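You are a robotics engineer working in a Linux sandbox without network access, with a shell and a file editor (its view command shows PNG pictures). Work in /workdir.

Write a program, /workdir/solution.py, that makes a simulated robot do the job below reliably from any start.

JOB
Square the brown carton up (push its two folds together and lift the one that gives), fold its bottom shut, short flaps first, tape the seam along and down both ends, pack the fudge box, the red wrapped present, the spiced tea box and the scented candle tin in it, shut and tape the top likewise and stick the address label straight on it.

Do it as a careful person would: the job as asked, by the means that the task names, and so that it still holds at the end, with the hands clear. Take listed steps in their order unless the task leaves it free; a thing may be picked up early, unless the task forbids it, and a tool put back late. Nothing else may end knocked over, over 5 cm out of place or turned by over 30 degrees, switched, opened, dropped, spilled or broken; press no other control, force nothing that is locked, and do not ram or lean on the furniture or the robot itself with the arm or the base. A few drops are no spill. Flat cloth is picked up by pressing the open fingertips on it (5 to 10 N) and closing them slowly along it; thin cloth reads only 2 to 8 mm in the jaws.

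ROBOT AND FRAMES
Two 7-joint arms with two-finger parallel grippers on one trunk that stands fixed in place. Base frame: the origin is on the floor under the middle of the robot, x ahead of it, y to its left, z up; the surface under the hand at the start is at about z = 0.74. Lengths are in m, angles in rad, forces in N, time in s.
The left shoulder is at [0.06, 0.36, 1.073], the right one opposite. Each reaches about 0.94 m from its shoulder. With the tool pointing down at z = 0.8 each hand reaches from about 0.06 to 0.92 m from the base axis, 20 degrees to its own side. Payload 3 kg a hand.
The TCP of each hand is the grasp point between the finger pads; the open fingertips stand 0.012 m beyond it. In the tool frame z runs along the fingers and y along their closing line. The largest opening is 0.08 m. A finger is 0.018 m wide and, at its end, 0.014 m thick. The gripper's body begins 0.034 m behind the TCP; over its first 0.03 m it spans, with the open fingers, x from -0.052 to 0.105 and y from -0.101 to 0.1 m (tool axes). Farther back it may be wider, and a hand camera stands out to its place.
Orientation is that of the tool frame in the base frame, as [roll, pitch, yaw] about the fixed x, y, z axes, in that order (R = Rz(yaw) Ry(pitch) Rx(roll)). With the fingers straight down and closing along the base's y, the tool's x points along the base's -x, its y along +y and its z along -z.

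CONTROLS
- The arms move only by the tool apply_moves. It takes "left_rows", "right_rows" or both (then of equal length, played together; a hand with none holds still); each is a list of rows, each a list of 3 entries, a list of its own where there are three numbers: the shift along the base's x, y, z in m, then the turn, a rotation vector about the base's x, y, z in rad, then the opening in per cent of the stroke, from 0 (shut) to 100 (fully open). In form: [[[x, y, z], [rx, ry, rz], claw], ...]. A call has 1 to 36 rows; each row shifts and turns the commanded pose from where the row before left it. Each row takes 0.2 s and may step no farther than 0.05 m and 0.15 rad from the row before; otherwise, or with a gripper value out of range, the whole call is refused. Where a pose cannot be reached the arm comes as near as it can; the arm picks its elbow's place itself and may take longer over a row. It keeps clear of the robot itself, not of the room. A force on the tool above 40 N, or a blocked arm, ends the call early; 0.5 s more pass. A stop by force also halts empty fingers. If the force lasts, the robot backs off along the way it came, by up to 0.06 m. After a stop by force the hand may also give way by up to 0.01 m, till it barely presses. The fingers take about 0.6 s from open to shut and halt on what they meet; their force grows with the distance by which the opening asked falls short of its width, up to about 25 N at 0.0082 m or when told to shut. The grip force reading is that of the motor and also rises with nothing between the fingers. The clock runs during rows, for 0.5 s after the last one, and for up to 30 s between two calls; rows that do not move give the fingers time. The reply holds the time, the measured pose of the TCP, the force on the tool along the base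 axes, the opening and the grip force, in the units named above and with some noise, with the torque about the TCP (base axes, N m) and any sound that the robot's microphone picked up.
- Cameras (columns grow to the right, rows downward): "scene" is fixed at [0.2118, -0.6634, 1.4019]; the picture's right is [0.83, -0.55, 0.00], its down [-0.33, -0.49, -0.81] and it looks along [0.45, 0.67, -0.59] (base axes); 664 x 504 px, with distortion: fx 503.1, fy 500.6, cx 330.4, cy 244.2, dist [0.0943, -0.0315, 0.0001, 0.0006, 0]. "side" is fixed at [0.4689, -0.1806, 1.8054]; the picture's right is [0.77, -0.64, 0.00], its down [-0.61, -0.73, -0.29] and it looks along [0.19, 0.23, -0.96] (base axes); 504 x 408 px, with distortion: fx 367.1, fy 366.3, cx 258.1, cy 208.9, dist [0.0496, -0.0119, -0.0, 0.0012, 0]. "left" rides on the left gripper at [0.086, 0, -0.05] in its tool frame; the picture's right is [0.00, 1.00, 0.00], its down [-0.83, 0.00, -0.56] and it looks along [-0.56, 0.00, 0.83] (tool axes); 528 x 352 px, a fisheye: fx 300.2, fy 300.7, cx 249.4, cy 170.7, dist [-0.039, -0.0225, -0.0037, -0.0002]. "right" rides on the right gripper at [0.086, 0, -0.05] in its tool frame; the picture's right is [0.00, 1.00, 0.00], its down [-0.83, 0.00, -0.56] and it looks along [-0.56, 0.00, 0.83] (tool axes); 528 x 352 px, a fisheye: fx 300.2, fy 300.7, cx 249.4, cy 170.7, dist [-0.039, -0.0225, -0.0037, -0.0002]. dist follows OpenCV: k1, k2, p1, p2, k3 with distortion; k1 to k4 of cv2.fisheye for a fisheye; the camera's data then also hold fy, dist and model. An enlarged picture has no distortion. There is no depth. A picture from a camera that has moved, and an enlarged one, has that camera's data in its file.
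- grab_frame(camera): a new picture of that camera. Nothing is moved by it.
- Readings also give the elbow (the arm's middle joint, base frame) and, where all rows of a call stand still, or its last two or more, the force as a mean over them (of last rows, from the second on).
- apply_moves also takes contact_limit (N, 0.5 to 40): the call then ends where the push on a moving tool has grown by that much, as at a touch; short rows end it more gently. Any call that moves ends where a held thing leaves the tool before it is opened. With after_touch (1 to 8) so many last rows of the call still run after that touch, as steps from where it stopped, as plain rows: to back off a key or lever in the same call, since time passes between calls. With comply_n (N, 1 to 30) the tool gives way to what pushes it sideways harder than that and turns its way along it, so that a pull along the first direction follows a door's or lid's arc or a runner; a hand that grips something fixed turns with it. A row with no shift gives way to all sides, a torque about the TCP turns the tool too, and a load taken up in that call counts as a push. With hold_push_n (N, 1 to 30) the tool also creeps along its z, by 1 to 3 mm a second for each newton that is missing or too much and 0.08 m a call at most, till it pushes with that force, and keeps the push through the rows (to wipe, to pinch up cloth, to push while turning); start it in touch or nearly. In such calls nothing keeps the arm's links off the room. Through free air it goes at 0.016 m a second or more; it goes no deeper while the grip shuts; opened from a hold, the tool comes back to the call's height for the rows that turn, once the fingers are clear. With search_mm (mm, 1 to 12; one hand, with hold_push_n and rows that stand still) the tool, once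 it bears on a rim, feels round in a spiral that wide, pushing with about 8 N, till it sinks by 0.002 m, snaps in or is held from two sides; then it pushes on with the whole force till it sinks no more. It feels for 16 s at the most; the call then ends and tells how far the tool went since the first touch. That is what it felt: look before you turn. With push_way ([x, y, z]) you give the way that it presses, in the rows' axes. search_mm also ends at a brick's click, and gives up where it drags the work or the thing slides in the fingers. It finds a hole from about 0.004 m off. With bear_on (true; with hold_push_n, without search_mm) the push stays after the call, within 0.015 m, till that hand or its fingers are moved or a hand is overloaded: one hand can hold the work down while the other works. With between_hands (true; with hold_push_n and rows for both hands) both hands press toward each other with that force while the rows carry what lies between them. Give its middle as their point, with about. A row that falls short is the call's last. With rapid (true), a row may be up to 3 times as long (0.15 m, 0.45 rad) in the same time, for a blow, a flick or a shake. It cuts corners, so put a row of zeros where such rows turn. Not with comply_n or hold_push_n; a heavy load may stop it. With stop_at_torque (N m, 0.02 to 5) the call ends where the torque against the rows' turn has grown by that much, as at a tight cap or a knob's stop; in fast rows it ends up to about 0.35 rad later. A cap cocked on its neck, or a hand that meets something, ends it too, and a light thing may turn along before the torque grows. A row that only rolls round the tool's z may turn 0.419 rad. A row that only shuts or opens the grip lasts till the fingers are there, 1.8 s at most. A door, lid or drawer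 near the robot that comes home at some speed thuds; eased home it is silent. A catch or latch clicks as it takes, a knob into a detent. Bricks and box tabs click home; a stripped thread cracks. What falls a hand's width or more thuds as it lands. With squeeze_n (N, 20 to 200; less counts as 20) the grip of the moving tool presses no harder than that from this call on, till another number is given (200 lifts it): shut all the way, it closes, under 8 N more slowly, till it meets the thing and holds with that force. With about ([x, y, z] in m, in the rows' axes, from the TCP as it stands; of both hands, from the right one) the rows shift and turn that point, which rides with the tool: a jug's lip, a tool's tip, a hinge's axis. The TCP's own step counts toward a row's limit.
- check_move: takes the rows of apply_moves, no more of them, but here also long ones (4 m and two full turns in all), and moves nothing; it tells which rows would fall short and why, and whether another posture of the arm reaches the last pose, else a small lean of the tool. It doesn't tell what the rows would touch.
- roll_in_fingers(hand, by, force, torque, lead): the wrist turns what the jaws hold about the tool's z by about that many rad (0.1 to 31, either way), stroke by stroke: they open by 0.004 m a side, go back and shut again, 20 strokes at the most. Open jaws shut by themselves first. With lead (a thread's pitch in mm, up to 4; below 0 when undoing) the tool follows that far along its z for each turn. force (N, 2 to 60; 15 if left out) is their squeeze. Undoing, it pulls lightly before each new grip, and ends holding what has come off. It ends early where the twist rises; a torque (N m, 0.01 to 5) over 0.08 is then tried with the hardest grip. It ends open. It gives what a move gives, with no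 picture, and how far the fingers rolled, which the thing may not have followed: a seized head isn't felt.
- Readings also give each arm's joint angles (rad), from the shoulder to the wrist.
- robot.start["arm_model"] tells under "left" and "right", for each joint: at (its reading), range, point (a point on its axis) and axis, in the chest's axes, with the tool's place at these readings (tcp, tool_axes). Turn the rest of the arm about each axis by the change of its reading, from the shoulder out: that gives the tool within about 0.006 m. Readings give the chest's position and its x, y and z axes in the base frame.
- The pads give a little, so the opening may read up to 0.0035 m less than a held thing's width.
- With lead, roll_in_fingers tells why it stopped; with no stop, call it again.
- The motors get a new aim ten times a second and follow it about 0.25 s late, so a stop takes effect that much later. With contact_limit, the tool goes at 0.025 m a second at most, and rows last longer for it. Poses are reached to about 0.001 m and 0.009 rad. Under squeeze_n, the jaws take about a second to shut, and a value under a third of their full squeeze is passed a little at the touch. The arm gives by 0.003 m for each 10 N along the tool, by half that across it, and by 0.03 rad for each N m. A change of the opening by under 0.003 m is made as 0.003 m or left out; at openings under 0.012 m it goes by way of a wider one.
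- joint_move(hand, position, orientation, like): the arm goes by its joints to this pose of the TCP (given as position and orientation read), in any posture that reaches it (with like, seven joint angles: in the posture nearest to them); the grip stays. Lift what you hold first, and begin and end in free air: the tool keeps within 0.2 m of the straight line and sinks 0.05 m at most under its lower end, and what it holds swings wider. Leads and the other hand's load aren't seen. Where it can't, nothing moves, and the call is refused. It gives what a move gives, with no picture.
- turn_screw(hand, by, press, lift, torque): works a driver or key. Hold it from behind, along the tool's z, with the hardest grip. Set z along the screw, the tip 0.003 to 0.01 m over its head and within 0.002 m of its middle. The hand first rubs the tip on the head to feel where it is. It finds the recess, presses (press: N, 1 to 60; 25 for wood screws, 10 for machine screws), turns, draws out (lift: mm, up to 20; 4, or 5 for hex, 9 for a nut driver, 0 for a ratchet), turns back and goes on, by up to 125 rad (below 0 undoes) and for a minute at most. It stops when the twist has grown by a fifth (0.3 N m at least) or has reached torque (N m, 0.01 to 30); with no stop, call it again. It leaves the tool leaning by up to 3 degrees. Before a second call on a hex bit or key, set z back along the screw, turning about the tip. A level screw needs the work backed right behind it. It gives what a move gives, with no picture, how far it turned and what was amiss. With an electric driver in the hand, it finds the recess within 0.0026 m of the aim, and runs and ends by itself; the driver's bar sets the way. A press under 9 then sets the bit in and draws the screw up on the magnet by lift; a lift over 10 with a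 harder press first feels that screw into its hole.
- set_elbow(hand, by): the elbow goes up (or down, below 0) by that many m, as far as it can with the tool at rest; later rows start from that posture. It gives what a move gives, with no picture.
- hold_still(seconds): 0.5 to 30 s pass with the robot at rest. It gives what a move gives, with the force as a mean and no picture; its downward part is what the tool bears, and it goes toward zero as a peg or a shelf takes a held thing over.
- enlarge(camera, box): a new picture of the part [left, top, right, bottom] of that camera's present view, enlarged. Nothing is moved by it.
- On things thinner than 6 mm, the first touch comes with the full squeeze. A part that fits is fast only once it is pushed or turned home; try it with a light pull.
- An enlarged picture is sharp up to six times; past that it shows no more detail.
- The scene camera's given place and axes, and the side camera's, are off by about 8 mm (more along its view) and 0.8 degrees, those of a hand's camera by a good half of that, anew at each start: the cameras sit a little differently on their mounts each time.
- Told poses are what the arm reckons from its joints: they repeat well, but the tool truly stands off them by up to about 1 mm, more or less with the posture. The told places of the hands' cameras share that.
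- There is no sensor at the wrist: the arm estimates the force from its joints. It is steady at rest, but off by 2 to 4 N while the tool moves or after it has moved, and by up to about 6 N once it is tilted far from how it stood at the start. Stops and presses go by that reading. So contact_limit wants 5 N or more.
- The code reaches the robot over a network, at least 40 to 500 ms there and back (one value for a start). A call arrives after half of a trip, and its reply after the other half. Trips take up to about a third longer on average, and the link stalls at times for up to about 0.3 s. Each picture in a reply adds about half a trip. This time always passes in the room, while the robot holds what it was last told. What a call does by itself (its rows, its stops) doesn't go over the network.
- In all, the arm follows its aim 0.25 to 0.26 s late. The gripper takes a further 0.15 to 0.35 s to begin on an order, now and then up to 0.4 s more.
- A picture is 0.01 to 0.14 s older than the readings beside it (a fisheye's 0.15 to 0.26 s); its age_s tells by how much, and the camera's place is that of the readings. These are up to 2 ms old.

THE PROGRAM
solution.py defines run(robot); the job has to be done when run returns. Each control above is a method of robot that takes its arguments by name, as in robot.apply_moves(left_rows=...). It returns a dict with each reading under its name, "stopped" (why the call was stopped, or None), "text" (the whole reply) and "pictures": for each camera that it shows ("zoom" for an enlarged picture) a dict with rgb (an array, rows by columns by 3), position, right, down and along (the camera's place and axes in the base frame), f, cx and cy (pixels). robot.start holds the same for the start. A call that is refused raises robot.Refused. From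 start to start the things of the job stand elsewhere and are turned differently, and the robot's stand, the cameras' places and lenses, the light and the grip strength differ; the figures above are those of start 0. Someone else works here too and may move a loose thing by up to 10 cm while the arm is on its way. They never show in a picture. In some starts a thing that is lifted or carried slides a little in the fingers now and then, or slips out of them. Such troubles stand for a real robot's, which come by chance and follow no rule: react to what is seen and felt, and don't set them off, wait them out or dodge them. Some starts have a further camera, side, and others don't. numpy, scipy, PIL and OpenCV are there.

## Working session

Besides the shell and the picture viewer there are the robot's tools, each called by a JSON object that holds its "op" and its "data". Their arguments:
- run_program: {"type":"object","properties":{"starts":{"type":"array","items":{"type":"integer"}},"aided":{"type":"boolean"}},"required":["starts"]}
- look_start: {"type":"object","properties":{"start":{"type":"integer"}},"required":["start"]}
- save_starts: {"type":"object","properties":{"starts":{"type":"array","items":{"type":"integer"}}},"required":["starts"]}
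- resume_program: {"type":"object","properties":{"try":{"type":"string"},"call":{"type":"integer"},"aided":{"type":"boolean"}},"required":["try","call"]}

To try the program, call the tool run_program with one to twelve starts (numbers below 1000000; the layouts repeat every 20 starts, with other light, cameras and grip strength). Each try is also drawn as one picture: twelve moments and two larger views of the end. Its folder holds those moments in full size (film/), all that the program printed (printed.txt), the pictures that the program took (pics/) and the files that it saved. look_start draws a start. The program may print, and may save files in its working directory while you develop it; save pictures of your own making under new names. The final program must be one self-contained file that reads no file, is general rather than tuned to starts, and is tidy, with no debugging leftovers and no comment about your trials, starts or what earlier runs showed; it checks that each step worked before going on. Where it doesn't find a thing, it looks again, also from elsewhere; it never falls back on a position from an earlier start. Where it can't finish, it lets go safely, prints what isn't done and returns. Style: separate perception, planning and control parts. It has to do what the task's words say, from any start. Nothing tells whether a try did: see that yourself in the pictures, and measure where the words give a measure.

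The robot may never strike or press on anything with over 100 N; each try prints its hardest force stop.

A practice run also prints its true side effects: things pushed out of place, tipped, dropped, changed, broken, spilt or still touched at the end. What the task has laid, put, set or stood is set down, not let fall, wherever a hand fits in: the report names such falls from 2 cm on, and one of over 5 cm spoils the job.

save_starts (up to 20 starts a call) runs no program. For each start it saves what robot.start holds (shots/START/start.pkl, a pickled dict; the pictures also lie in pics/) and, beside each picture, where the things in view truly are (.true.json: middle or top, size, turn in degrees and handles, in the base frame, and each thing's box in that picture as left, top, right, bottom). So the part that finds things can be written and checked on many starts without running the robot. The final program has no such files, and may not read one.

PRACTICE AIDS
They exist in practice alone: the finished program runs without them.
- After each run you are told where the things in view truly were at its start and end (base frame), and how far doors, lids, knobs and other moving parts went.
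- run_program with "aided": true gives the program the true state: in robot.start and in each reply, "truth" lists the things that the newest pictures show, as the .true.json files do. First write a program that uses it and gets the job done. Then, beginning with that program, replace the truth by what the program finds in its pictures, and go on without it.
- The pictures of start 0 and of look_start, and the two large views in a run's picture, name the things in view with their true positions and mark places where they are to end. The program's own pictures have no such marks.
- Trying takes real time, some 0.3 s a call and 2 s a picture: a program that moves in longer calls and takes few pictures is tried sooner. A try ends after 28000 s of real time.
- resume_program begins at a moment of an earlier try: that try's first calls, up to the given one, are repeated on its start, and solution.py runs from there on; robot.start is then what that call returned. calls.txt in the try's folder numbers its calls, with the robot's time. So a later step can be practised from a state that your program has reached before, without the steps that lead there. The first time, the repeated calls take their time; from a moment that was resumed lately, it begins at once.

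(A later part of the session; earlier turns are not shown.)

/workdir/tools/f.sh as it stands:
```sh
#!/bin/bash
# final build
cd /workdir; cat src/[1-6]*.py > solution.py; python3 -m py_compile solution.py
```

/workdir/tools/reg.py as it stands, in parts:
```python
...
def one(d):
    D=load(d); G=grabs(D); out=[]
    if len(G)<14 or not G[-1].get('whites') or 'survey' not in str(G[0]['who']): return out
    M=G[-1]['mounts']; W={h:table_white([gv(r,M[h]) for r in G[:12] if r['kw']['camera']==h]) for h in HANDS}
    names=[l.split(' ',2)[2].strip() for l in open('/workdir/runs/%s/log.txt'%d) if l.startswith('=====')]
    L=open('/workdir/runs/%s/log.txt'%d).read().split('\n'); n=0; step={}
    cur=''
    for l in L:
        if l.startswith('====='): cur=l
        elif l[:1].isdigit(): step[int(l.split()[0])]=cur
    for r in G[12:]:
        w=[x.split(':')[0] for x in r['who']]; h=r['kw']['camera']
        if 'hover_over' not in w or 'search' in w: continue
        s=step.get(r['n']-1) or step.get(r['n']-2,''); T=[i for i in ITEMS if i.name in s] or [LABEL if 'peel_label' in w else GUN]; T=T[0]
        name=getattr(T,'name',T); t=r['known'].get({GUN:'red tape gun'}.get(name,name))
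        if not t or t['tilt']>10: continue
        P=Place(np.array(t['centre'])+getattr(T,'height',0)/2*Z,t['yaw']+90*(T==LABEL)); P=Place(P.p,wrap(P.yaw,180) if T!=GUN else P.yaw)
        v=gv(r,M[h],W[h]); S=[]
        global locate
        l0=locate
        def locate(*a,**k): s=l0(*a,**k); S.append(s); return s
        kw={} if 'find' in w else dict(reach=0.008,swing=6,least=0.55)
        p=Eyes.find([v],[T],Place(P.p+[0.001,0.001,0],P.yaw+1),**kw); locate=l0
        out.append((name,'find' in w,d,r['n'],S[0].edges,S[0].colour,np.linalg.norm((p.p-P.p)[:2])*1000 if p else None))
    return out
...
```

```bash
cd /workdir && sed -n 271,520p src/50_job.py
```

```text
        """One step towards the gun lying in its place with the roll up."""
        if self.holds_gun():
            return self.lay_gun_down()
        gun, home = self.places[GUN] or self.find(GUN), self.gun_home
        self.places[GUN] = None
        if gun.lie == GUN or is_off(gun, home, 0.035, 18):
            self.drag_gun(gun)
            self.places[GUN] = Place(home.p, home.yaw, gun.lie)
        else:
            self.flip_gun(gun)
            self.places[GUN] = home

    def gun_fault(self):
        gun = None if self.holds_gun() else self.find(GUN)
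        if not gun or gun.lie != GUN or is_off(gun, self.gun_home, 0.035, 18):
            return 'the tape gun does not lie in its place'

    def tidy_gun(self):
        if self.holds_gun() or self.gun_fault():
            self.repeat(self.bring_gun_home, self.gun_fault, ['right'], tries=7)

    def fetch_gun(self):
        arms = self.arms
        gun = self.hover_over(GUN, 'right', lambda place: shifted(gun_grasp(place), 0.08 * Z), 0.9)
        arms.move(right=[shifted(gun_grasp(gun), 0.04 * Z), gun_grasp(gun)], step=0.01)
        arms.grip('right', 0, squeeze_n=FIRM)
        if not self.holds_gun():
            arms.grip('right', 60)
            raise Trouble('the tape gun was missed')
        arms.shift(0.11 * Z, ['right'], step=0.02)
        arms.travel(right=gun_upright(self.carton), height=0)

    def hold_top(self, along, across, lean, force):
        arms = self.arms
        arms.move(left=[shifted(arms.aim['left'], 0.025 * Z), top_hold(self.carton, along, across, lean, 0.03)])
        arms.true_up('left')
        arms.move(left=top_hold(self.carton, along, across, lean, 0.004), step=0.012)
        arms.bear_down('left', force, rows=10)

    def draw_tape(self):
        """Up the far end, along the seam and down the near end, where the tape is cut."""
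        arms, carton = self.arms, self.carton
        arms.move(right=gun_pose(carton, 0.158, -0.03, 86), step=0.025)
        arms.move(right=gun_pose(carton, *TAPE_READY), step=0.01)
        arms.true_up('right')
        arms.move(right=gun_path(carton, TAPE_START, 0.003), wait=2)
        for wind in (12, 16, 20):
            if 'rip' not in arms.heard:
                arms.move(right=gun_pose(carton, *TAPE_START[-1][:3], wind), turn=0.03, wait=2)
        arms.move(right=gun_path(carton, TAPE_UP, 0.005), wait=2)
        self.hold_top(0, 0.058, 40, 16)
        arms.move(right=gun_path(carton, TAPE_ALONG, 0.008), wait=2)
        self.hold_top(0.065, 0.005, 26, 20)
        for marks, step in zip(tape_finish(arms.squeeze('right')), (0.004, 0.004, 0.005, 0.008)):
            arms.move(right=gun_path(carton, marks, step), wait=2)
        arms.lift_elbow('right')
        arms.move(left=shifted(arms.aim['left'], 0.04 * Z), right=gun_aside(carton), step=0.025)

    def tape_shut(self):
        self.tidy_gun()
        if min(self.carton.flaps.values()) > 0 and is_off(self.carton, self.carton_goal, 0.008, 2.5):
            self.slide_carton()
        self.fold_long_flaps()
        self.find_held_carton()
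        if is_off(self.carton, self.carton_goal, 0.028, 5):
            raise Trouble('the carton has slid out of reach')
        try:
            self.fetch_gun()
            self.draw_tape()
        finally:
            if self.holds_gun():
                self.lay_gun_down()

    def tape_fault(self):
        views = self.look(**tape_looks(self.carton)) + self.find_carton()
        if not self.carton.is_shut():
            return 'the flaps did not stay shut'
        bare = self.eyes.bare_parts(views, self.carton)
        if bare:
            return 'there is no tape on the ' + ' and the '.join(bare)

    def shut_and_tape(self):
        self.repeat(self.fold_short_flaps, lambda: self.flap_fault(('near', 'far'), CREASED))
        self.repeat(self.tape_shut, self.tape_fault, tries=5)

    def close_bottom(self):
        self.spread(left='left', right='right')
        self.shut_and_tape()

    # ----------------------------------------------------------- moving the carton

    def clamp_carton(self):
        """Takes the carton between the hands and gives the height at which they hold it."""
        arms, carton = self.arms, self.carton
        height = max(carton.p[2] - 0.09, TABLE + 0.075)
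        arms.travel(**clamp_poses(carton, height + 0.13, gap=0.04))
        arms.move(**clamp_poses(carton, height, gap=0.015))
        arms.move(**clamp_poses(carton, height), step=0.005, wait=2)
        if arms.clamping(carton.v) < 5:
            arms.part(carton.v, 0.03, step=0.008)
            raise Trouble('the hands missed the carton')
        return height

    def release_carton(self, height, pitch=12, roll=0):
        arms, carton = self.arms, self.carton
        arms.move(**clamp_poses(carton, height, pitch, roll), step=0.004)
        arms.move(**clamp_poses(carton, height, pitch, roll, 0.015), step=0.008)
        arms.move(**clamp_poses(carton, height + 0.15, pitch, roll, 0.04))

    def slide_carton(self):
        height, old = self.clamp_carton(), self.carton
        self.carton = Carton((*self.carton_goal.p[:2], old.p[2]), self.carton_goal.yaw, old.shear, old.flaps)
        self.arms.move_both([clamp_poses(carton, height + 0.006) for carton in (old, self.carton)], step=0.008, turn=0.05)
        self.release_carton(height)
        self.find_carton()

    def roll_carton(self):
        arms, air = self.arms, 0.94
        height = self.clamp_carton()
        landing = TABLE + self.carton.p[2] - height + 0.0055
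        arms.move_both([clamp_poses(self.carton, height + 0.02), clamp_poses(self.carton, air, 0)], step=0.02, turn=0.08)
        self.carton = Carton((*TOP_PLACE.p[:2], RIM_ON_BOTTOM), TOP_PLACE.yaw)
        arms.move_both([clamp_poses(self.carton, air, 0, roll) for roll in (0, 60, 120, 180)])
        arms.move(**clamp_poses(self.carton, landing + 0.02, 14, 180), step=0.02, turn=0.08)
        self.release_carton(landing, 14, 180)

    def rolling_fault(self):
        self.find_carton()
        if self.carton.is_shut():
            return 'the carton has not been turned over'

    def turn_over(self):
        self.tidy_gun()
        self.repeat(self.roll_carton, self.rolling_fault)
        self.carton_goal = TOP_PLACE

    # --------------------------------------------------------------------- packing

    def open_top(self):
        self.spread(left='left', right='right')
        self.spread(left='near', right='far')

    def set_down(self, item, release):
        arms = self.arms
        arms.travel(left=shifted(release, 0.13 * Z), height=max(release.p[2] + 0.13, 0.92))
        arms.move(left=shifted(release, 0.07 * Z), step=0.02)
        arms.move(left=release, step=0.005, contact_limit=9, may_stop=True)
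        if not arms.holds('left', item.width) or arms.measured('left').p[2] > release.p[2] + 0.045:
            raise Trouble('the %s could not be set down' % item.name)
        arms.grip('left', 100 * (item.width + 0.008) / STROKE)
        arms.shift(0.13 * Z, ['left'], step=0.02)

    def carry_in(self, item):
        arms = self.arms
        arms.travel(right=park_pose('right'))
        place = self.hover_over(item, 'left', lambda place: shifted(item_grasp(place), 0.07 * Z), 0.9)
        item, grasp = place.lie, item_grasp(place)
        arms.move(left=[shifted(grasp, 0.03 * Z), grasp], step=0.012)
        arms.grip('left', 0, squeeze_n=GENTLE)
        if not arms.holds('left', item.width):
            arms.grip('left', grasp.grip)
            raise Trouble('the %s was missed' % item.name)
        try:
            arms.shift(0.04 * Z, ['left'], step=0.015)
            self.set_down(item, item_release(item, self.carton))
        finally:
            if arms.holds('left', item.width):
                self.set_down(item, grasp._replace(grip=None))

    def packing_fault(self, *items):
        views = self.find_carton()
        for item in items:
            if not self.eyes.is_inside(views, item, self.carton):
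                return 'the %s is not in the carton' % item.name

    def pack(self, item):
        self.repeat(lambda: self.carry_in(item), lambda: self.packing_fault(item), ['left'])

    # ----------------------------------------------------------------------- label

    def peel_label(self):
        arms, end = self.arms, -LABEL_SIZE[0] / 2
        label = self.hover_over(LABEL, 'left', lambda place: label_hand(place, end - 0.03, 0.02, 35, 40), 0.95)
        arms.move(left=[label_hand(label, end - 0.02, 0, 35), label_hand(label, end + LABEL_BITE, 0, 35)], step=0.01)
        arms.grip('left', 0, squeeze_n=FIRM)
        arms.move(left=[label_hand(label, end + 0.004, 0.015, 35), label_hand(label, end - 0.02, 0.05, 35)], step=0.006)

    def lay_label(self):
        """The left hand lays the label's free end down, the right one pins it and the left one smooths it."""
        arms, place = self.arms, label_place(self.carton)
        arms.travel(right=park_pose('right'))
        self.peel_label()
        arms.travel(left=label_hand(place, -0.025, 0.11, 35), height=0.96, wait=1)
        arms.move(left=[label_hand(place, *mark) for mark in
                        ((-0.021, 0.08, 35), (-0.029, 0.06, 35), (-0.042, 0.035, 40), (-0.044, 0.022, 42))], step=0.005)
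        arms.travel(right=shifted(label_press(place, 0.04, 0.06, 22, 0), 0.03 * place.u), height=1.0)
        arms.move(right=[label_press(place, 0.04, 0.01, 22, 0), label_press(place, 0.04, -0.0035, 22, 0)], step=0.008)
        arms.grip('left', 12)
        arms.move(left=[label_hand(place, -0.058, 0.020, 42), label_hand(place, -0.07, 0.022, 42)], step=0.003)
        arms.move(left=[label_hand(place, -0.10, 0.05, 42), shifted(label_hand(place, -0.10, 0.08, 42), 0.15 * place.v)])
        arms.shift(0.03 * Z, ['right'])
        arms.travel(left=park_pose('left'), right=park_pose('right'), height=0.95)
        path = []
        for along in np.linspace(0.046, -0.046, 5):
            path += [label_press(place, along, lift, 0, 45) for lift in (0.008, -0.003, -0.003, 0.008)]
        arms.travel(left=path[0], height=0.95)
        arms.move(left=path, step=0.008)

    def label_fault(self):
        views = self.find_carton()
        goal = label_place(self.carton)
        label = self.eyes.find(views, [LABEL], goal, reach=0.08, swing=45, level=goal.p[2])
        if not label:
            return 'the label is not on the carton'
        if abs(label.yaw - goal.yaw) > 8:
            return 'the label is crooked'

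    def stick_label(self):
        self.repeat(self.lay_label, self.label_fault)

    # --------------------------------------------------------------- the whole job

    def let_go(self):
        """Lowers what a hand still holds onto what is under it and takes the hands clear of the work."""
        arms = self.arms
        for hand in HANDS:
            if arms.aim[hand].grip == 0 and arms.opening(hand) > 0.004:
                arms.adopt_measured(hand)
                arms.shift((TABLE + TIP - arms.aim[hand].p[2]) * Z, [hand], step=0.005, contact_limit=9, may_stop=True, may_miss=True)
                arms.grip(hand, 100, may_stop=True)
        self.withdraw(*HANDS)
        arms.travel(**{hand: park_pose(hand)._replace(grip=100) for hand in HANDS}, may_stop=True, may_miss=True)

    def steps(self):
        return [('look the table over', self.survey), ('square the carton up', self.set_up),
                ('shut and tape the bottom', self.close_bottom), ('turn the carton over', self.turn_over),
                ('open the top', self.open_top),
                *(('pack the ' + item.name, lambda item=item: self.pack(item)) for item in ITEMS),
                ('shut and tape the top', self.shut_and_tape), ('stick the label on', self.stick_label),
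                ('put the tape gun back', self.tidy_gun)]
```

```bash
cd /workdir && python3 - <<'E'
s=open('tools/reg.py').read()
s=s.replace("""        global locate
        l0=locate
        def locate(*a,**k): s=l0(*a,**k); S.append(s); return s
""","""        PM=sys.modules['P']; l0=PM.locate
        def loc(*a,**k): s=l0(*a,**k); S.append(s); return s
        PM.locate=loc
""").replace("; locate=l0","; PM.locate=l0").replace("Pool(8)","Pool(2)")
open('tools/reg.py','w').write(s)
E
time python3 tools/reg.py 1 '070*' '078*' '082*'
```

```text
address labe find 35 / 35 min e0.83 c0.88 max err 2.3 []
address labe hover 19 / 19 min e0.95 c1.00 max err 3.8 []
fudge box find 31 / 31 min e0.75 c0.60 max err 2.2 []
fudge box hover 19 / 19 min e0.87 c0.84 max err 2.0 []
red wrapped  find 19 / 22 min e0.90 c0.76 max err 3.6 [('7039', 167, 'e0.46 c0.44', None), ('7039', 169, 'e0.00 c0.00', None), ('8256', 169, 'e0.84 c0.64', 12)]
red wrapped  hover 20 / 20 min e0.89 c0.82 max err 2.3 []
scented cand find 19 / 19 min e1.00 c1.00 max err 3.7 []
scented cand hover 19 / 19 min e0.71 c0.83 max err 2.1 []
spiced tea b find 23 / 25 min e0.90 c0.56 max err 2.8 [('7038', 183, 'e0.98 c0.53', None), ('7862', 233, 'e0.68 c0.22', None)]
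spiced tea b hover 21 / 22 min e0.82 c0.62 max err 2.4 [('7853', 223, 'e0.49 c0.73', None)]
tape gun find 52 / 94 min e0.99 c1.00 max err 2.9 [('7038', 249, 'e0.20 c0.53', None), ('7038', 251, 'e0.22 c0.59', None), ('7038', 253, 'e0.44 c0.39', None), ('7038', 255, 'e0.22 c0.56', None), ('7038', 257, 'e0.22 c0.44', None)]
tape gun hover 52 / 52 min e0.58 c0.62 max err 3.6 []
real	0m39.769s
user	1m12.688s
sys	0m1.227s
```

```bash
cd /workdir && python3 tools/reg.py 1.15 '070*' '078*' '082*' | cut -c1-330; python3 tools/reg.py 0.85 '070*' '078*' '082*' | cut -c1-330; tools/f.sh; cp solution.py old/final_0.py
```

```text
address labe find 35 / 35 min e0.83 c0.88 max err 2.3 []
address labe hover 19 / 19 min e0.96 c1.00 max err 3.8 []
fudge box find 19 / 31 min e0.90 c0.67 max err 2.1 [('7860', 217, 'e0.64 c0.69', None), ('7860', 219, 'e0.90 c0.44', None), ('7860', 221, 'e0.63 c0.80', None), ('8260', 206, 'e0.62 c0.71', None), ('8260', 208, 'e0.70 c0.71', 113)]
fudge box hover 19 / 19 min e0.87 c0.80 max err 2.0 []
red wrapped  find 18 / 22 min e0.90 c0.73 max err 3.6 [('7039', 167, 'e0.46 c0.44', None), ('7039', 169, 'e0.00 c0.00', None), ('7043', 168, 'e0.85 c0.56', 13), ('8256', 169, 'e0.84 c0.64', 12)]
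red wrapped  hover 20 / 20 min e0.88 c0.80 max err 2.3 []
scented cand find 19 / 19 min e1.00 c1.00 max err 3.7 []
scented cand hover 19 / 19 min e0.71 c0.83 max err 2.2 []
spiced tea b find 23 / 25 min e0.90 c0.56 max err 3.0 [('7038', 183, 'e0.98 c0.53', None), ('7862', 233, 'e0.67 c0.22', None)]
spiced tea b hover 21 / 22 min e0.82 c0.60 max err 2.4 [('7853', 223, 'e0.49 c0.75', None)]
tape gun find 52 / 94 min e0.99 c1.00 max err 2.9 [('7038', 249, 'e0.21 c0.53', None), ('7038', 251, 'e0.22 c0.59', None), ('7038', 253, 'e0.22 c0.39', None), ('7038', 255, 'e0.21 c0.56', None), ('7038', 257, 'e0.26 c0.44', None)]
tape gun hover 52 / 52 min e0.59 c0.62 max err 3.6 []
address labe find 35 / 35 min e0.83 c0.88 max err 2.3 []
address labe hover 19 / 19 min e0.95 c1.00 max err 3.8 []
fudge box find 31 / 31 min e0.75 c0.62 max err 2.1 []
fudge box hover 19 / 19 min e0.89 c0.87 max err 2.0 []
red wrapped  find 19 / 22 min e0.90 c0.76 max err 3.6 [('7039', 167, 'e0.46 c0.44', None), ('7039', 169, 'e0.00 c0.00', None), ('8256', 169, 'e0.82 c0.64', 12)]
red wrapped  hover 20 / 20 min e0.91 c0.82 max err 2.3 []
scented cand find 19 / 19 min e1.00 c1.00 max err 3.7 []
scented cand hover 19 / 19 min e0.71 c0.83 max err 2.1 []
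spiced tea b find 23 / 25 min e0.90 c0.56 max err 3.0 [('7038', 183, 'e0.98 c0.53', None), ('7862', 233, 'e0.66 c0.22', None)]
spiced tea b hover 21 / 22 min e0.82 c0.60 max err 2.4 [('7853', 223, 'e0.51 c0.57', None)]
tape gun find 52 / 94 min e0.99 c1.00 max err 3.0 [('7038', 249, 'e0.20 c0.53', None), ('7038', 251, 'e0.20 c0.53', None), ('7038', 253, 'e0.43 c0.39', None), ('7038', 255, 'e0.25 c0.50', None), ('7038', 257, 'e0.20 c0.50', None)]
tape gun hover 52 / 52 min e0.59 c0.62 max err 3.6 []
```

{"op": "run_program", "data": {"starts": [66,67,68,69,70,71,72,73,74,75,76,77]}}

```text
start 66: the program ran to its end; ended at 764 s after 313 calls; force stops 0; side effects: none; picture: runs/083_start66/film.png
truly, at the start (base frame, m): brown carton middle [0.644, -0.047, 0.742], turned -76.0 degrees; fudge box middle [0.637, 0.201, 0.761], turned -9.0 degrees; brown carton inside top [0.601, -0.058, 0.818], turned -76.0 degrees; red wrapped present middle [0.55, 0.305, 0.763], turned -7.0 degrees; spiced tea box middle [0.65, 0.292, 0.765], turned -4.0 degrees; scented candle tin middle [0.54, 0.212, 0.764], turned -97.0 degrees; address label middle [0.765, 0.223, 0.815], turned -107.0 degrees; brown carton back bottom flap middle [0.593, -0.214, 0.751], turned to 0.0 degrees (shut 90.0, open 0.0); brown carton back wall middle [0.679, -0.193, 0.751], turned to 178.0 degrees (shut 90.0, open 0.0); plywood mat middle [0.595, 0.252, 0.743], turned -97.0 degrees; brown carton right bottom flap middle [0.605, -0.247, 0.744], turned to -0.0 degrees (shut 90.0, open 0.0); brown carton right wall middle [0.687, -0.228, 0.744], turned to 2.0 degrees (shut 90.0, open 0.0); brown carton front bottom flap middle [0.558, -0.068, 0.742], turned to 0.0 degrees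 (shut 90.0, open 0.0); brown carton left bottom flap middle [0.553, -0.033, 0.748], turned to 0.0 degrees (shut 90.0, open 0.0); brown carton back top flap middle [0.765, -0.172, 0.751], turned to 0.0 degrees (shut 90.0, open 0.0); brown carton left wall middle [0.636, -0.013, 0.748], turned to 2.0 degrees (shut 90.0, open 0.0)
truly, at the end (base frame, m): brown carton middle [0.593, -0.009, 0.792], turned -8.0 degrees; fudge box middle [0.652, -0.099, 0.762], turned -99.0 degrees; brown carton inside top [0.582, -0.085, 0.748], turned -8.0 degrees; red wrapped present middle [0.521, -0.077, 0.764], turned -99.0 degrees; spiced tea box middle [0.583, -0.106, 0.762], turned -98.0 degrees; scented candle tin middle [0.593, -0.039, 0.762], turned 164.0 degrees; address label middle [0.589, -0.05, 0.845], turned -98.0 degrees; red tape gun middle [0.647, -0.412, 0.769], turned 7.0 degrees; plywood mat middle [0.595, 0.252, 0.743], turned -97.0 degrees; brown carton back top flap middle [0.583, -0.124, 0.843], turned to 90.2 degrees (shut 90.0, open 0.0); brown carton back wall middle [0.578, -0.162, 0.792], turned to 92.5 degrees (shut 90.0, open 0.0); sponge middle [0.28, 0.588, 0.876]; brown carton left top flap middle [0.513, -0.073, 0.839], turned to 90.0 degrees (shut 90.0, open 0.0); brown carton right top flap middle [0.658, -0.097, 0.839], turned to 90.0 degrees (shut 90.0, open 0.0); label feeder middle [0.79, 0.216, 0.777], turned -107.0 degrees; brown carton front top flap middle [0.588, -0.047, 0.843], turned to 90.3 degrees (shut 90.0, open 0.0)
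truly, parts that move: brown carton back bottom flap turns from 90 (shut) to 0 (open) degrees: 0 at the start, -62.6 to 90.3 on the way, 90 at the end; brown carton back wall turns from 90 (shut) to 0 (open) degrees: 178 at the start, 45.3 to 178 on the way, 92.5 at the end; brown carton right bottom flap turns from 90 (shut) to 0 (open) degrees: -0 at the start, -0 to 123.6 on the way, 89.7 at the end; brown carton right wall turns from 90 (shut) to 0 (open) degrees: 2 at the start, 2 to 134.7 on the way, 87.5 at the end; brown carton front bottom flap turns from 90 (shut) to 0 (open) degrees: 0 at the start, -79 to 90.3 on the way, 90 at the end; brown carton left bottom flap turns from 90 (shut) to 0 (open) degrees: 0 at the start, 0 to 124.4 on the way, 89.7 at the end; brown carton back top flap turns from 90 (shut) to 0 (open) degrees: 0 at the start, -62.5 to 90.3 on the way, 90.2 at the end; brown carton left wall turns from 90 (shut) to 0 (open) degrees: 2 at the start, 2 to 134.7 on the way, 87.5 at the end
The carton is packed, taped and labelled.

start 67: the program ran to its end; ended at 710 s after 313 calls; force stops 0; side effects: none; picture: runs/083_start67/film.png
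truly, at the start (base frame, m): brown carton middle [0.673, -0.057, 0.742], turned -60.0 degrees; fudge box middle [0.624, 0.205, 0.761], turned 0.0 degrees; brown carton inside top [0.634, -0.079, 0.818], turned -60.0 degrees; red wrapped present middle [0.523, 0.296, 0.763], turned 2.0 degrees; spiced tea box middle [0.623, 0.297, 0.765], turned 5.0 degrees; scented candle tin middle [0.526, 0.202, 0.764], turned -88.0 degrees; address label middle [0.752, 0.213, 0.815], turned -69.0 degrees; brown carton front bottom flap middle [0.596, -0.101, 0.742], turned to 0.0 degrees (shut 90.0, open 0.0); brown carton left bottom flap middle [0.581, -0.069, 0.748], turned to 0.0 degrees (shut 90.0, open 0.0); brown carton back bottom flap middle [0.671, -0.231, 0.751], turned to 0.0 degrees (shut 90.0, open 0.0); brown carton left wall middle [0.655, -0.026, 0.748], turned to 2.0 degrees (shut 90.0, open 0.0); brown carton back wall middle [0.748, -0.186, 0.751], turned to 178.0 degrees (shut 90.0, open 0.0); plywood mat middle [0.575, 0.249, 0.743], turned -88.0 degrees; red tape gun middle [0.649, -0.42, 0.769], turned 10.0 degrees; brown carton left top flap middle [0.728, 0.016, 0.748], turned to 0.0 degrees (shut 90.0, open 0.0); brown carton front top flap middle [0.749, -0.012, 0.742], turned to 0.0 degrees (shut 90.0, open 0.0)
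truly, at the end (base frame, m): brown carton middle [0.595, -0.012, 0.792], turned -10.0 degrees; fudge box middle [0.651, -0.104, 0.762], turned -94.0 degrees; red wrapped present middle [0.521, -0.079, 0.764], turned -97.0 degrees; spiced tea box middle [0.583, -0.109, 0.762], turned -100.0 degrees; scented candle tin middle [0.593, -0.045, 0.762], turned 172.0 degrees; address label middle [0.593, -0.058, 0.845], turned -99.0 degrees; plywood mat middle [0.575, 0.249, 0.743], turned -88.0 degrees; red tape gun middle [0.649, -0.421, 0.769], turned 10.0 degrees; brown carton back top flap middle [0.582, -0.127, 0.843], turned to 90.2 degrees (shut 90.0, open 0.0); brown carton back wall middle [0.576, -0.165, 0.792], turned to 92.5 degrees (shut 90.0, open 0.0); sponge middle [0.28, 0.588, 0.876]; brown carton left top flap middle [0.513, -0.075, 0.839], turned to 90.0 degrees (shut 90.0, open 0.0); brown carton right top flap middle [0.658, -0.102, 0.839], turned to 90.0 degrees (shut 90.0, open 0.0); label feeder middle [0.776, 0.223, 0.777], turned -69.0 degrees; brown carton front top flap middle [0.588, -0.05, 0.843], turned to 90.3 degrees (shut 90.0, open 0.0); brown carton left wall middle [0.475, -0.07, 0.792], turned to 87.5 degrees (shut 90.0, open 0.0)
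truly, parts that move: brown carton front bottom flap turns from 90 (shut) to 0 (open) degrees: 0 at the start, -78.7 to 90.3 on the way, 90 at the end; brown carton left bottom flap turns from 90 (shut) to 0 (open) degrees: 0 at the start, 0 to 123.8 on the way, 89.7 at the end; brown carton back bottom flap turns from 90 (shut) to 0 (open) degrees: 0 at the start, -62.4 to 90.3 on the way, 90 at the end; brown carton left wall turns from 90 (shut) to 0 (open) degrees: 2 at the start, 2 to 135 on the way, 87.5 at the end; brown carton back wall turns from 90 (shut) to 0 (open) degrees: 178 at the start, 45 to 178 on the way, 92.5 at the end; brown carton left top flap turns from 90 (shut) to 0 (open) degrees: 0 at the start, -64.9 to 125.4 on the way, 90 at the end; brown carton front top flap turns from 90 (shut) to 0 (open) degrees: 0 at the start, -80.3 to 90.3 on the way, 90.3 at the end; brown carton right bottom flap turns from 90 (shut) to 0 (open) degrees: -0 at the start, -0 to 124.6 on the way, 89.7 at the end
The carton is packed, taped and labelled.

start 68: the program ran to its end; ended at 821 s after 315 calls; force stops 0; side effects: none; picture: runs/083_start68/film.png
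truly, at the start (base frame, m): brown carton middle [0.659, -0.052, 0.742], turned -84.0 degrees; fudge box middle [0.627, 0.199, 0.761], turned -2.0 degrees; brown carton inside top [0.614, -0.056, 0.818], turned -84.0 degrees; red wrapped present middle [0.529, 0.293, 0.763], turned 0.0 degrees; spiced tea box middle [0.629, 0.291, 0.765], turned 3.0 degrees; scented candle tin middle [0.529, 0.199, 0.764], turned -90.0 degrees; address label middle [0.772, 0.227, 0.815], turned -72.0 degrees; plywood mat middle [0.579, 0.245, 0.743], turned -90.0 degrees; brown carton front bottom flap middle [0.571, -0.061, 0.742], turned to 0.0 degrees (shut 90.0, open 0.0); brown carton left bottom flap middle [0.571, -0.026, 0.748], turned to 0.0 degrees (shut 90.0, open 0.0); brown carton back bottom flap middle [0.587, -0.21, 0.751], turned to 0.0 degrees (shut 90.0, open 0.0); brown carton right bottom flap middle [0.595, -0.245, 0.744], turned to -0.0 degrees (shut 90.0, open 0.0); brown carton left wall middle [0.655, -0.017, 0.748], turned to 2.0 degrees (shut 90.0, open 0.0); brown carton back wall middle [0.675, -0.2, 0.751], turned to 178.0 degrees (shut 90.0, open 0.0); brown carton right wall middle [0.679, -0.236, 0.744], turned to 2.0 degrees (shut 90.0, open 0.0); sponge middle [0.28, 0.588, 0.876]
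truly, at the end (base frame, m): brown carton middle [0.599, -0.013, 0.792], turned -10.0 degrees; fudge box middle [0.656, -0.106, 0.762], turned -101.0 degrees; brown carton inside top [0.585, -0.088, 0.748], turned -10.0 degrees; red wrapped present middle [0.525, -0.08, 0.764], turned -102.0 degrees; spiced tea box middle [0.585, -0.109, 0.762], turned -100.0 degrees; scented candle tin middle [0.597, -0.045, 0.762], turned 170.0 degrees; address label middle [0.595, -0.054, 0.845], turned -100.0 degrees; plywood mat middle [0.579, 0.245, 0.743], turned -90.0 degrees; red tape gun middle [0.655, -0.4, 0.769], turned 6.0 degrees; brown carton back top flap middle [0.585, -0.128, 0.843], turned to 90.2 degrees (shut 90.0, open 0.0); brown carton back wall middle [0.578, -0.165, 0.792], turned to 92.5 degrees (shut 90.0, open 0.0); sponge middle [0.28, 0.588, 0.876]; brown carton left top flap middle [0.516, -0.074, 0.839], turned to 90.0 degrees (shut 90.0, open 0.0); brown carton right top flap middle [0.661, -0.104, 0.839], turned to 90.0 degrees (shut 90.0, open 0.0); brown carton front top flap middle [0.592, -0.051, 0.843], turned to 90.3 degrees (shut 90.0, open 0.0); label feeder middle [0.796, 0.235, 0.777], turned -72.0 degrees
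truly, parts that move: brown carton front bottom flap turns from 90 (shut) to 0 (open) degrees: 0 at the start, -79.1 to 90.3 on the way, 90 at the end; brown carton left bottom flap turns from 90 (shut) to 0 (open) degrees: 0 at the start, 0 to 124.5 on the way, 89.7 at the end; brown carton back bottom flap turns from 90 (shut) to 0 (open) degrees: 0 at the start, -62.4 to 90.3 on the way, 90 at the end; brown carton right bottom flap turns from 90 (shut) to 0 (open) degrees: -0 at the start, -0 to 122.9 on the way, 89.7 at the end; brown carton left wall turns from 90 (shut) to 0 (open) degrees: 2 at the start, 2 to 135 on the way, 87.5 at the end; brown carton back wall turns from 90 (shut) to 0 (open) degrees: 178 at the start, 45 to 178 on the way, 92.5 at the end; brown carton right wall turns from 90 (shut) to 0 (open) degrees: 2 at the start, 2 to 135 on the way, 87.5 at the end; brown carton left top flap turns from 90 (shut) to 0 (open) degrees: 0 at the start, -65.2 to 123.7 on the way, 90 at the end
The carton is packed, taped and labelled.

start 69: the program ran to its end; ended at 705 s after 313 calls; force stops 0; side effects: none; picture: runs/083_start69/film.png
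truly, at the start (base frame, m): brown carton middle [0.624, -0.055, 0.742], turned -90.0 degrees; fudge box middle [0.627, 0.199, 0.761], turned -2.0 degrees; brown carton inside top [0.579, -0.055, 0.818], turned -90.0 degrees; red wrapped present middle [0.529, 0.293, 0.763], turned 0.0 degrees; spiced tea box middle [0.629, 0.291, 0.765], turned 3.0 degrees; scented candle tin middle [0.529, 0.199, 0.764], turned -90.0 degrees; address label middle [0.753, 0.21, 0.815], turned -90.0 degrees; brown carton back wall middle [0.624, -0.205, 0.751], turned to 178.0 degrees (shut 90.0, open 0.0); brown carton back top flap middle [0.713, -0.205, 0.751], turned to 0.0 degrees (shut 90.0, open 0.0); brown carton right wall middle [0.624, -0.24, 0.744], turned to 2.0 degrees (shut 90.0, open 0.0); brown carton right top flap middle [0.709, -0.24, 0.744], turned to -0.0 degrees (shut 90.0, open 0.0); brown carton back bottom flap middle [0.535, -0.205, 0.751], turned to 0.0 degrees (shut 90.0, open 0.0); brown carton right bottom flap middle [0.539, -0.24, 0.744], turned to -0.0 degrees (shut 90.0, open 0.0); brown carton front top flap middle [0.713, -0.055, 0.742], turned to 0.0 degrees (shut 90.0, open 0.0); brown carton left wall middle [0.624, -0.02, 0.748], turned to 2.0 degrees (shut 90.0, open 0.0); plywood mat middle [0.579, 0.245, 0.743], turned -90.0 degrees
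truly, at the end (base frame, m): brown carton middle [0.595, -0.014, 0.792], turned -6.0 degrees; fudge box middle [0.657, -0.104, 0.762], turned -96.0 degrees; brown carton inside top [0.587, -0.091, 0.748], turned -6.0 degrees; red wrapped present middle [0.526, -0.089, 0.764], turned -97.0 degrees; spiced tea box middle [0.589, -0.115, 0.762], turned -96.0 degrees; scented candle tin middle [0.597, -0.047, 0.762], turned 174.0 degrees; address label middle [0.595, -0.057, 0.845], turned -96.0 degrees; plywood mat middle [0.579, 0.245, 0.743], turned -90.0 degrees; red tape gun middle [0.65, -0.42, 0.769], turned 10.0 degrees; brown carton back top flap middle [0.589, -0.13, 0.843], turned to 90.2 degrees (shut 90.0, open 0.0); brown carton back wall middle [0.585, -0.168, 0.792], turned to 92.4 degrees (shut 90.0, open 0.0); brown carton left top flap middle [0.517, -0.082, 0.839], turned to 90.0 degrees (shut 90.0, open 0.0); sponge middle [0.28, 0.588, 0.876]; brown carton right top flap middle [0.663, -0.1, 0.839], turned to 90.0 degrees (shut 90.0, open 0.0); label feeder middle [0.779, 0.21, 0.777], turned -90.0 degrees; brown carton front top flap middle [0.591, -0.052, 0.843], turned to 90.3 degrees (shut 90.0, open 0.0)
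truly, parts that move: brown carton back wall turns from 90 (shut) to 0 (open) degrees: 178 at the start, 45.4 to 178 on the way, 92.4 at the end; brown carton back top flap turns from 90 (shut) to 0 (open) degrees: 0 at the start, -62.8 to 90.3 on the way, 90.2 at the end; brown carton right wall turns from 90 (shut) to 0 (open) degrees: 2 at the start, 2 to 134.6 on the way, 87.6 at the end; brown carton right top flap turns from 90 (shut) to 0 (open) degrees: -0 at the start, -68.6 to 125.3 on the way, 90 at the end; brown carton back bottom flap turns from 90 (shut) to 0 (open) degrees: 0 at the start, -63.5 to 90.3 on the way, 90 at the end; brown carton right bottom flap turns from 90 (shut) to 0 (open) degrees: -0 at the start, -0 to 121.6 on the way, 89.7 at the end; brown carton front top flap turns from 90 (shut) to 0 (open) degrees: 0 at the start, -79.4 to 90.3 on the way, 90.3 at the end; brown carton left wall turns from 90 (shut) to 0 (open) degrees: 2 at the start, 2 to 134.6 on the way, 87.6 at the end
The carton is packed, taped and labelled.

start 70: the program ran to its end; ended at 736 s after 322 calls; force stops 0; side effects: none; picture: runs/083_start70/film.png
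truly, at the start (base frame, m): brown carton middle [0.649, -0.072, 0.742], turned -71.0 degrees; fudge box middle [0.621, 0.202, 0.761], turned -4.0 degrees; brown carton inside top [0.607, -0.087, 0.818], turned -71.0 degrees; red wrapped present middle [0.526, 0.299, 0.763], turned -2.0 degrees; spiced tea box middle [0.625, 0.294, 0.765], turned 1.0 degrees; scented candle tin middle [0.523, 0.205, 0.764], turned -92.0 degrees; address label middle [0.767, 0.231, 0.815], turned -88.0 degrees; brown carton back bottom flap middle [0.614, -0.243, 0.751], turned to 0.0 degrees (shut 90.0, open 0.0); brown carton front bottom flap middle [0.565, -0.101, 0.742], turned to 0.0 degrees (shut 90.0, open 0.0); brown carton right bottom flap middle [0.629, -0.275, 0.744], turned to -0.0 degrees (shut 90.0, open 0.0); brown carton back wall middle [0.698, -0.214, 0.751], turned to 178.0 degrees (shut 90.0, open 0.0); brown carton left bottom flap middle [0.557, -0.067, 0.748], turned to 0.0 degrees (shut 90.0, open 0.0); brown carton right wall middle [0.709, -0.247, 0.744], turned to 2.0 degrees (shut 90.0, open 0.0); brown carton left wall middle [0.638, -0.039, 0.748], turned to 2.0 degrees (shut 90.0, open 0.0); brown carton back top flap middle [0.782, -0.185, 0.751], turned to 0.0 degrees (shut 90.0, open 0.0); plywood mat middle [0.574, 0.25, 0.743], turned -92.0 degrees
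truly, at the end (base frame, m): brown carton middle [0.593, -0.015, 0.792], turned -6.0 degrees; fudge box middle [0.653, -0.103, 0.762], turned -98.0 degrees; brown carton inside top [0.585, -0.092, 0.748], turned -6.0 degrees; red wrapped present middle [0.523, -0.086, 0.764], turned -94.0 degrees; scented candle tin middle [0.593, -0.048, 0.762], turned 172.0 degrees; address label middle [0.594, -0.056, 0.845], turned -96.0 degrees; plywood mat middle [0.574, 0.25, 0.743], turned -92.0 degrees; red tape gun middle [0.651, -0.412, 0.769], turned 6.0 degrees; brown carton back top flap middle [0.587, -0.131, 0.843], turned to 90.2 degrees (shut 90.0, open 0.0); brown carton back wall middle [0.583, -0.169, 0.792], turned to 92.5 degrees (shut 90.0, open 0.0); brown carton left top flap middle [0.515, -0.082, 0.839], turned to 90.0 degrees (shut 90.0, open 0.0); sponge middle [0.28, 0.588, 0.876]; brown carton right top flap middle [0.661, -0.101, 0.839], turned to 90.0 degrees (shut 90.0, open 0.0); brown carton front top flap middle [0.589, -0.053, 0.843], turned to 90.3 degrees (shut 90.0, open 0.0); brown carton left wall middle [0.477, -0.08, 0.792], turned to 87.5 degrees (shut 90.0, open 0.0); label feeder middle [0.792, 0.232, 0.777], turned -88.0 degrees
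truly, parts that move: brown carton back bottom flap turns from 90 (shut) to 0 (open) degrees: 0 at the start, -62.4 to 90.3 on the way, 90 at the end; brown carton front bottom flap turns from 90 (shut) to 0 (open) degrees: 0 at the start, -78.7 to 90.3 on the way, 90 at the end; brown carton right bottom flap turns from 90 (shut) to 0 (open) degrees: -0 at the start, -0 to 122.5 on the way, 89.7 at the end; brown carton back wall turns from 90 (shut) to 0 (open) degrees: 178 at the start, 45.6 to 178 on the way, 92.5 at the end; brown carton left bottom flap turns from 90 (shut) to 0 (open) degrees: 0 at the start, 0 to 125 on the way, 89.7 at the end; brown carton right wall turns from 90 (shut) to 0 (open) degrees: 2 at the start, 2 to 134.4 on the way, 87.5 at the end; brown carton left wall turns from 90 (shut) to 0 (open) degrees: 2 at the start, 2 to 134.4 on the way, 87.5 at the end; brown carton back top flap turns from 90 (shut) to 0 (open) degrees: 0 at the start, -63.1 to 90.3 on the way, 90.2 at the end
The carton is packed, taped and labelled.

start 71: the program ran to its end; ended at 758 s after 315 calls; force stops 0; side effects: none; picture: runs/083_start71/film.png
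truly, at the start (base frame, m): brown carton middle [0.631, -0.077, 0.742], turned -97.0 degrees; fudge box middle [0.629, 0.206, 0.761], turned -5.0 degrees; brown carton inside top [0.587, -0.072, 0.818], turned -97.0 degrees; red wrapped present middle [0.537, 0.306, 0.763], turned -3.0 degrees; spiced tea box middle [0.637, 0.298, 0.765], turned 0.0 degrees; scented candle tin middle [0.531, 0.212, 0.764], turned -93.0 degrees; address label middle [0.758, 0.224, 0.815], turned -108.0 degrees; plywood mat middle [0.584, 0.255, 0.743], turned -93.0 degrees; brown carton back wall middle [0.613, -0.226, 0.751], turned to 178.0 degrees (shut 90.0, open 0.0); brown carton left wall middle [0.636, -0.042, 0.748], turned to 2.0 degrees (shut 90.0, open 0.0); brown carton front bottom flap middle [0.543, -0.066, 0.742], turned to 0.0 degrees (shut 90.0, open 0.0); brown carton left bottom flap middle [0.551, -0.032, 0.748], turned to 0.0 degrees (shut 90.0, open 0.0); brown carton back bottom flap middle [0.525, -0.215, 0.751], turned to 0.0 degrees (shut 90.0, open 0.0); brown carton left top flap middle [0.72, -0.053, 0.748], turned to 0.0 degrees (shut 90.0, open 0.0); brown carton front top flap middle [0.72, -0.088, 0.742], turned to 0.0 degrees (shut 90.0, open 0.0); brown carton back top flap middle [0.701, -0.237, 0.751], turned to 0.0 degrees (shut 90.0, open 0.0)
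truly, at the end (base frame, m): brown carton middle [0.594, -0.009, 0.792], turned -7.0 degrees; fudge box middle [0.651, -0.099, 0.762], turned -97.0 degrees; brown carton inside top [0.584, -0.085, 0.748], turned -7.0 degrees; red wrapped present middle [0.52, -0.081, 0.764], turned -96.0 degrees; spiced tea box middle [0.585, -0.109, 0.762], turned -96.0 degrees; scented candle tin middle [0.593, -0.042, 0.762], turned 169.0 degrees; address label middle [0.593, -0.051, 0.845], turned -97.0 degrees; plywood mat middle [0.584, 0.255, 0.743], turned -93.0 degrees; red tape gun middle [0.653, -0.417, 0.769], turned 8.0 degrees; brown carton back top flap middle [0.586, -0.124, 0.843], turned to 90.2 degrees (shut 90.0, open 0.0); brown carton back wall middle [0.581, -0.162, 0.792], turned to 92.5 degrees (shut 90.0, open 0.0); sponge middle [0.28, 0.588, 0.876]; brown carton left top flap middle [0.514, -0.075, 0.839], turned to 90.0 degrees (shut 90.0, open 0.0); brown carton right top flap middle [0.66, -0.096, 0.839], turned to 90.0 degrees (shut 90.0, open 0.0); label feeder middle [0.782, 0.216, 0.777], turned -108.0 degrees; brown carton front top flap middle [0.589, -0.046, 0.843], turned to 90.3 degrees (shut 90.0, open 0.0)
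truly, parts that move: brown carton back wall turns from 90 (shut) to 0 (open) degrees: 178 at the start, 45.1 to 178 on the way, 92.5 at the end; brown carton left wall turns from 90 (shut) to 0 (open) degrees: 2 at the start, 2 to 134.9 on the way, 87.5 at the end; brown carton front bottom flap turns from 90 (shut) to 0 (open) degrees: 0 at the start, -78.9 to 90.3 on the way, 90 at the end; brown carton left bottom flap turns from 90 (shut) to 0 (open) degrees: 0 at the start, 0 to 122 on the way, 89.7 at the end; brown carton back bottom flap turns from 90 (shut) to 0 (open) degrees: 0 at the start, -62.6 to 90.3 on the way, 90 at the end; brown carton left top flap turns from 90 (shut) to 0 (open) degrees: 0 at the start, -67.4 to 124.8 on the way, 90 at the end; brown carton front top flap turns from 90 (shut) to 0 (open) degrees: 0 at the start, -78.9 to 90.3 on the way, 90.3 at the end; brown carton back top flap turns from 90 (shut) to 0 (open) degrees: 0 at the start, -62.6 to 90.3 on the way, 90.2 at the end
The carton is packed, taped and labelled.

start 72: the program ran to its end; ended at 728 s after 312 calls; force stops 0; side effects: none; picture: runs/083_start72/film.png
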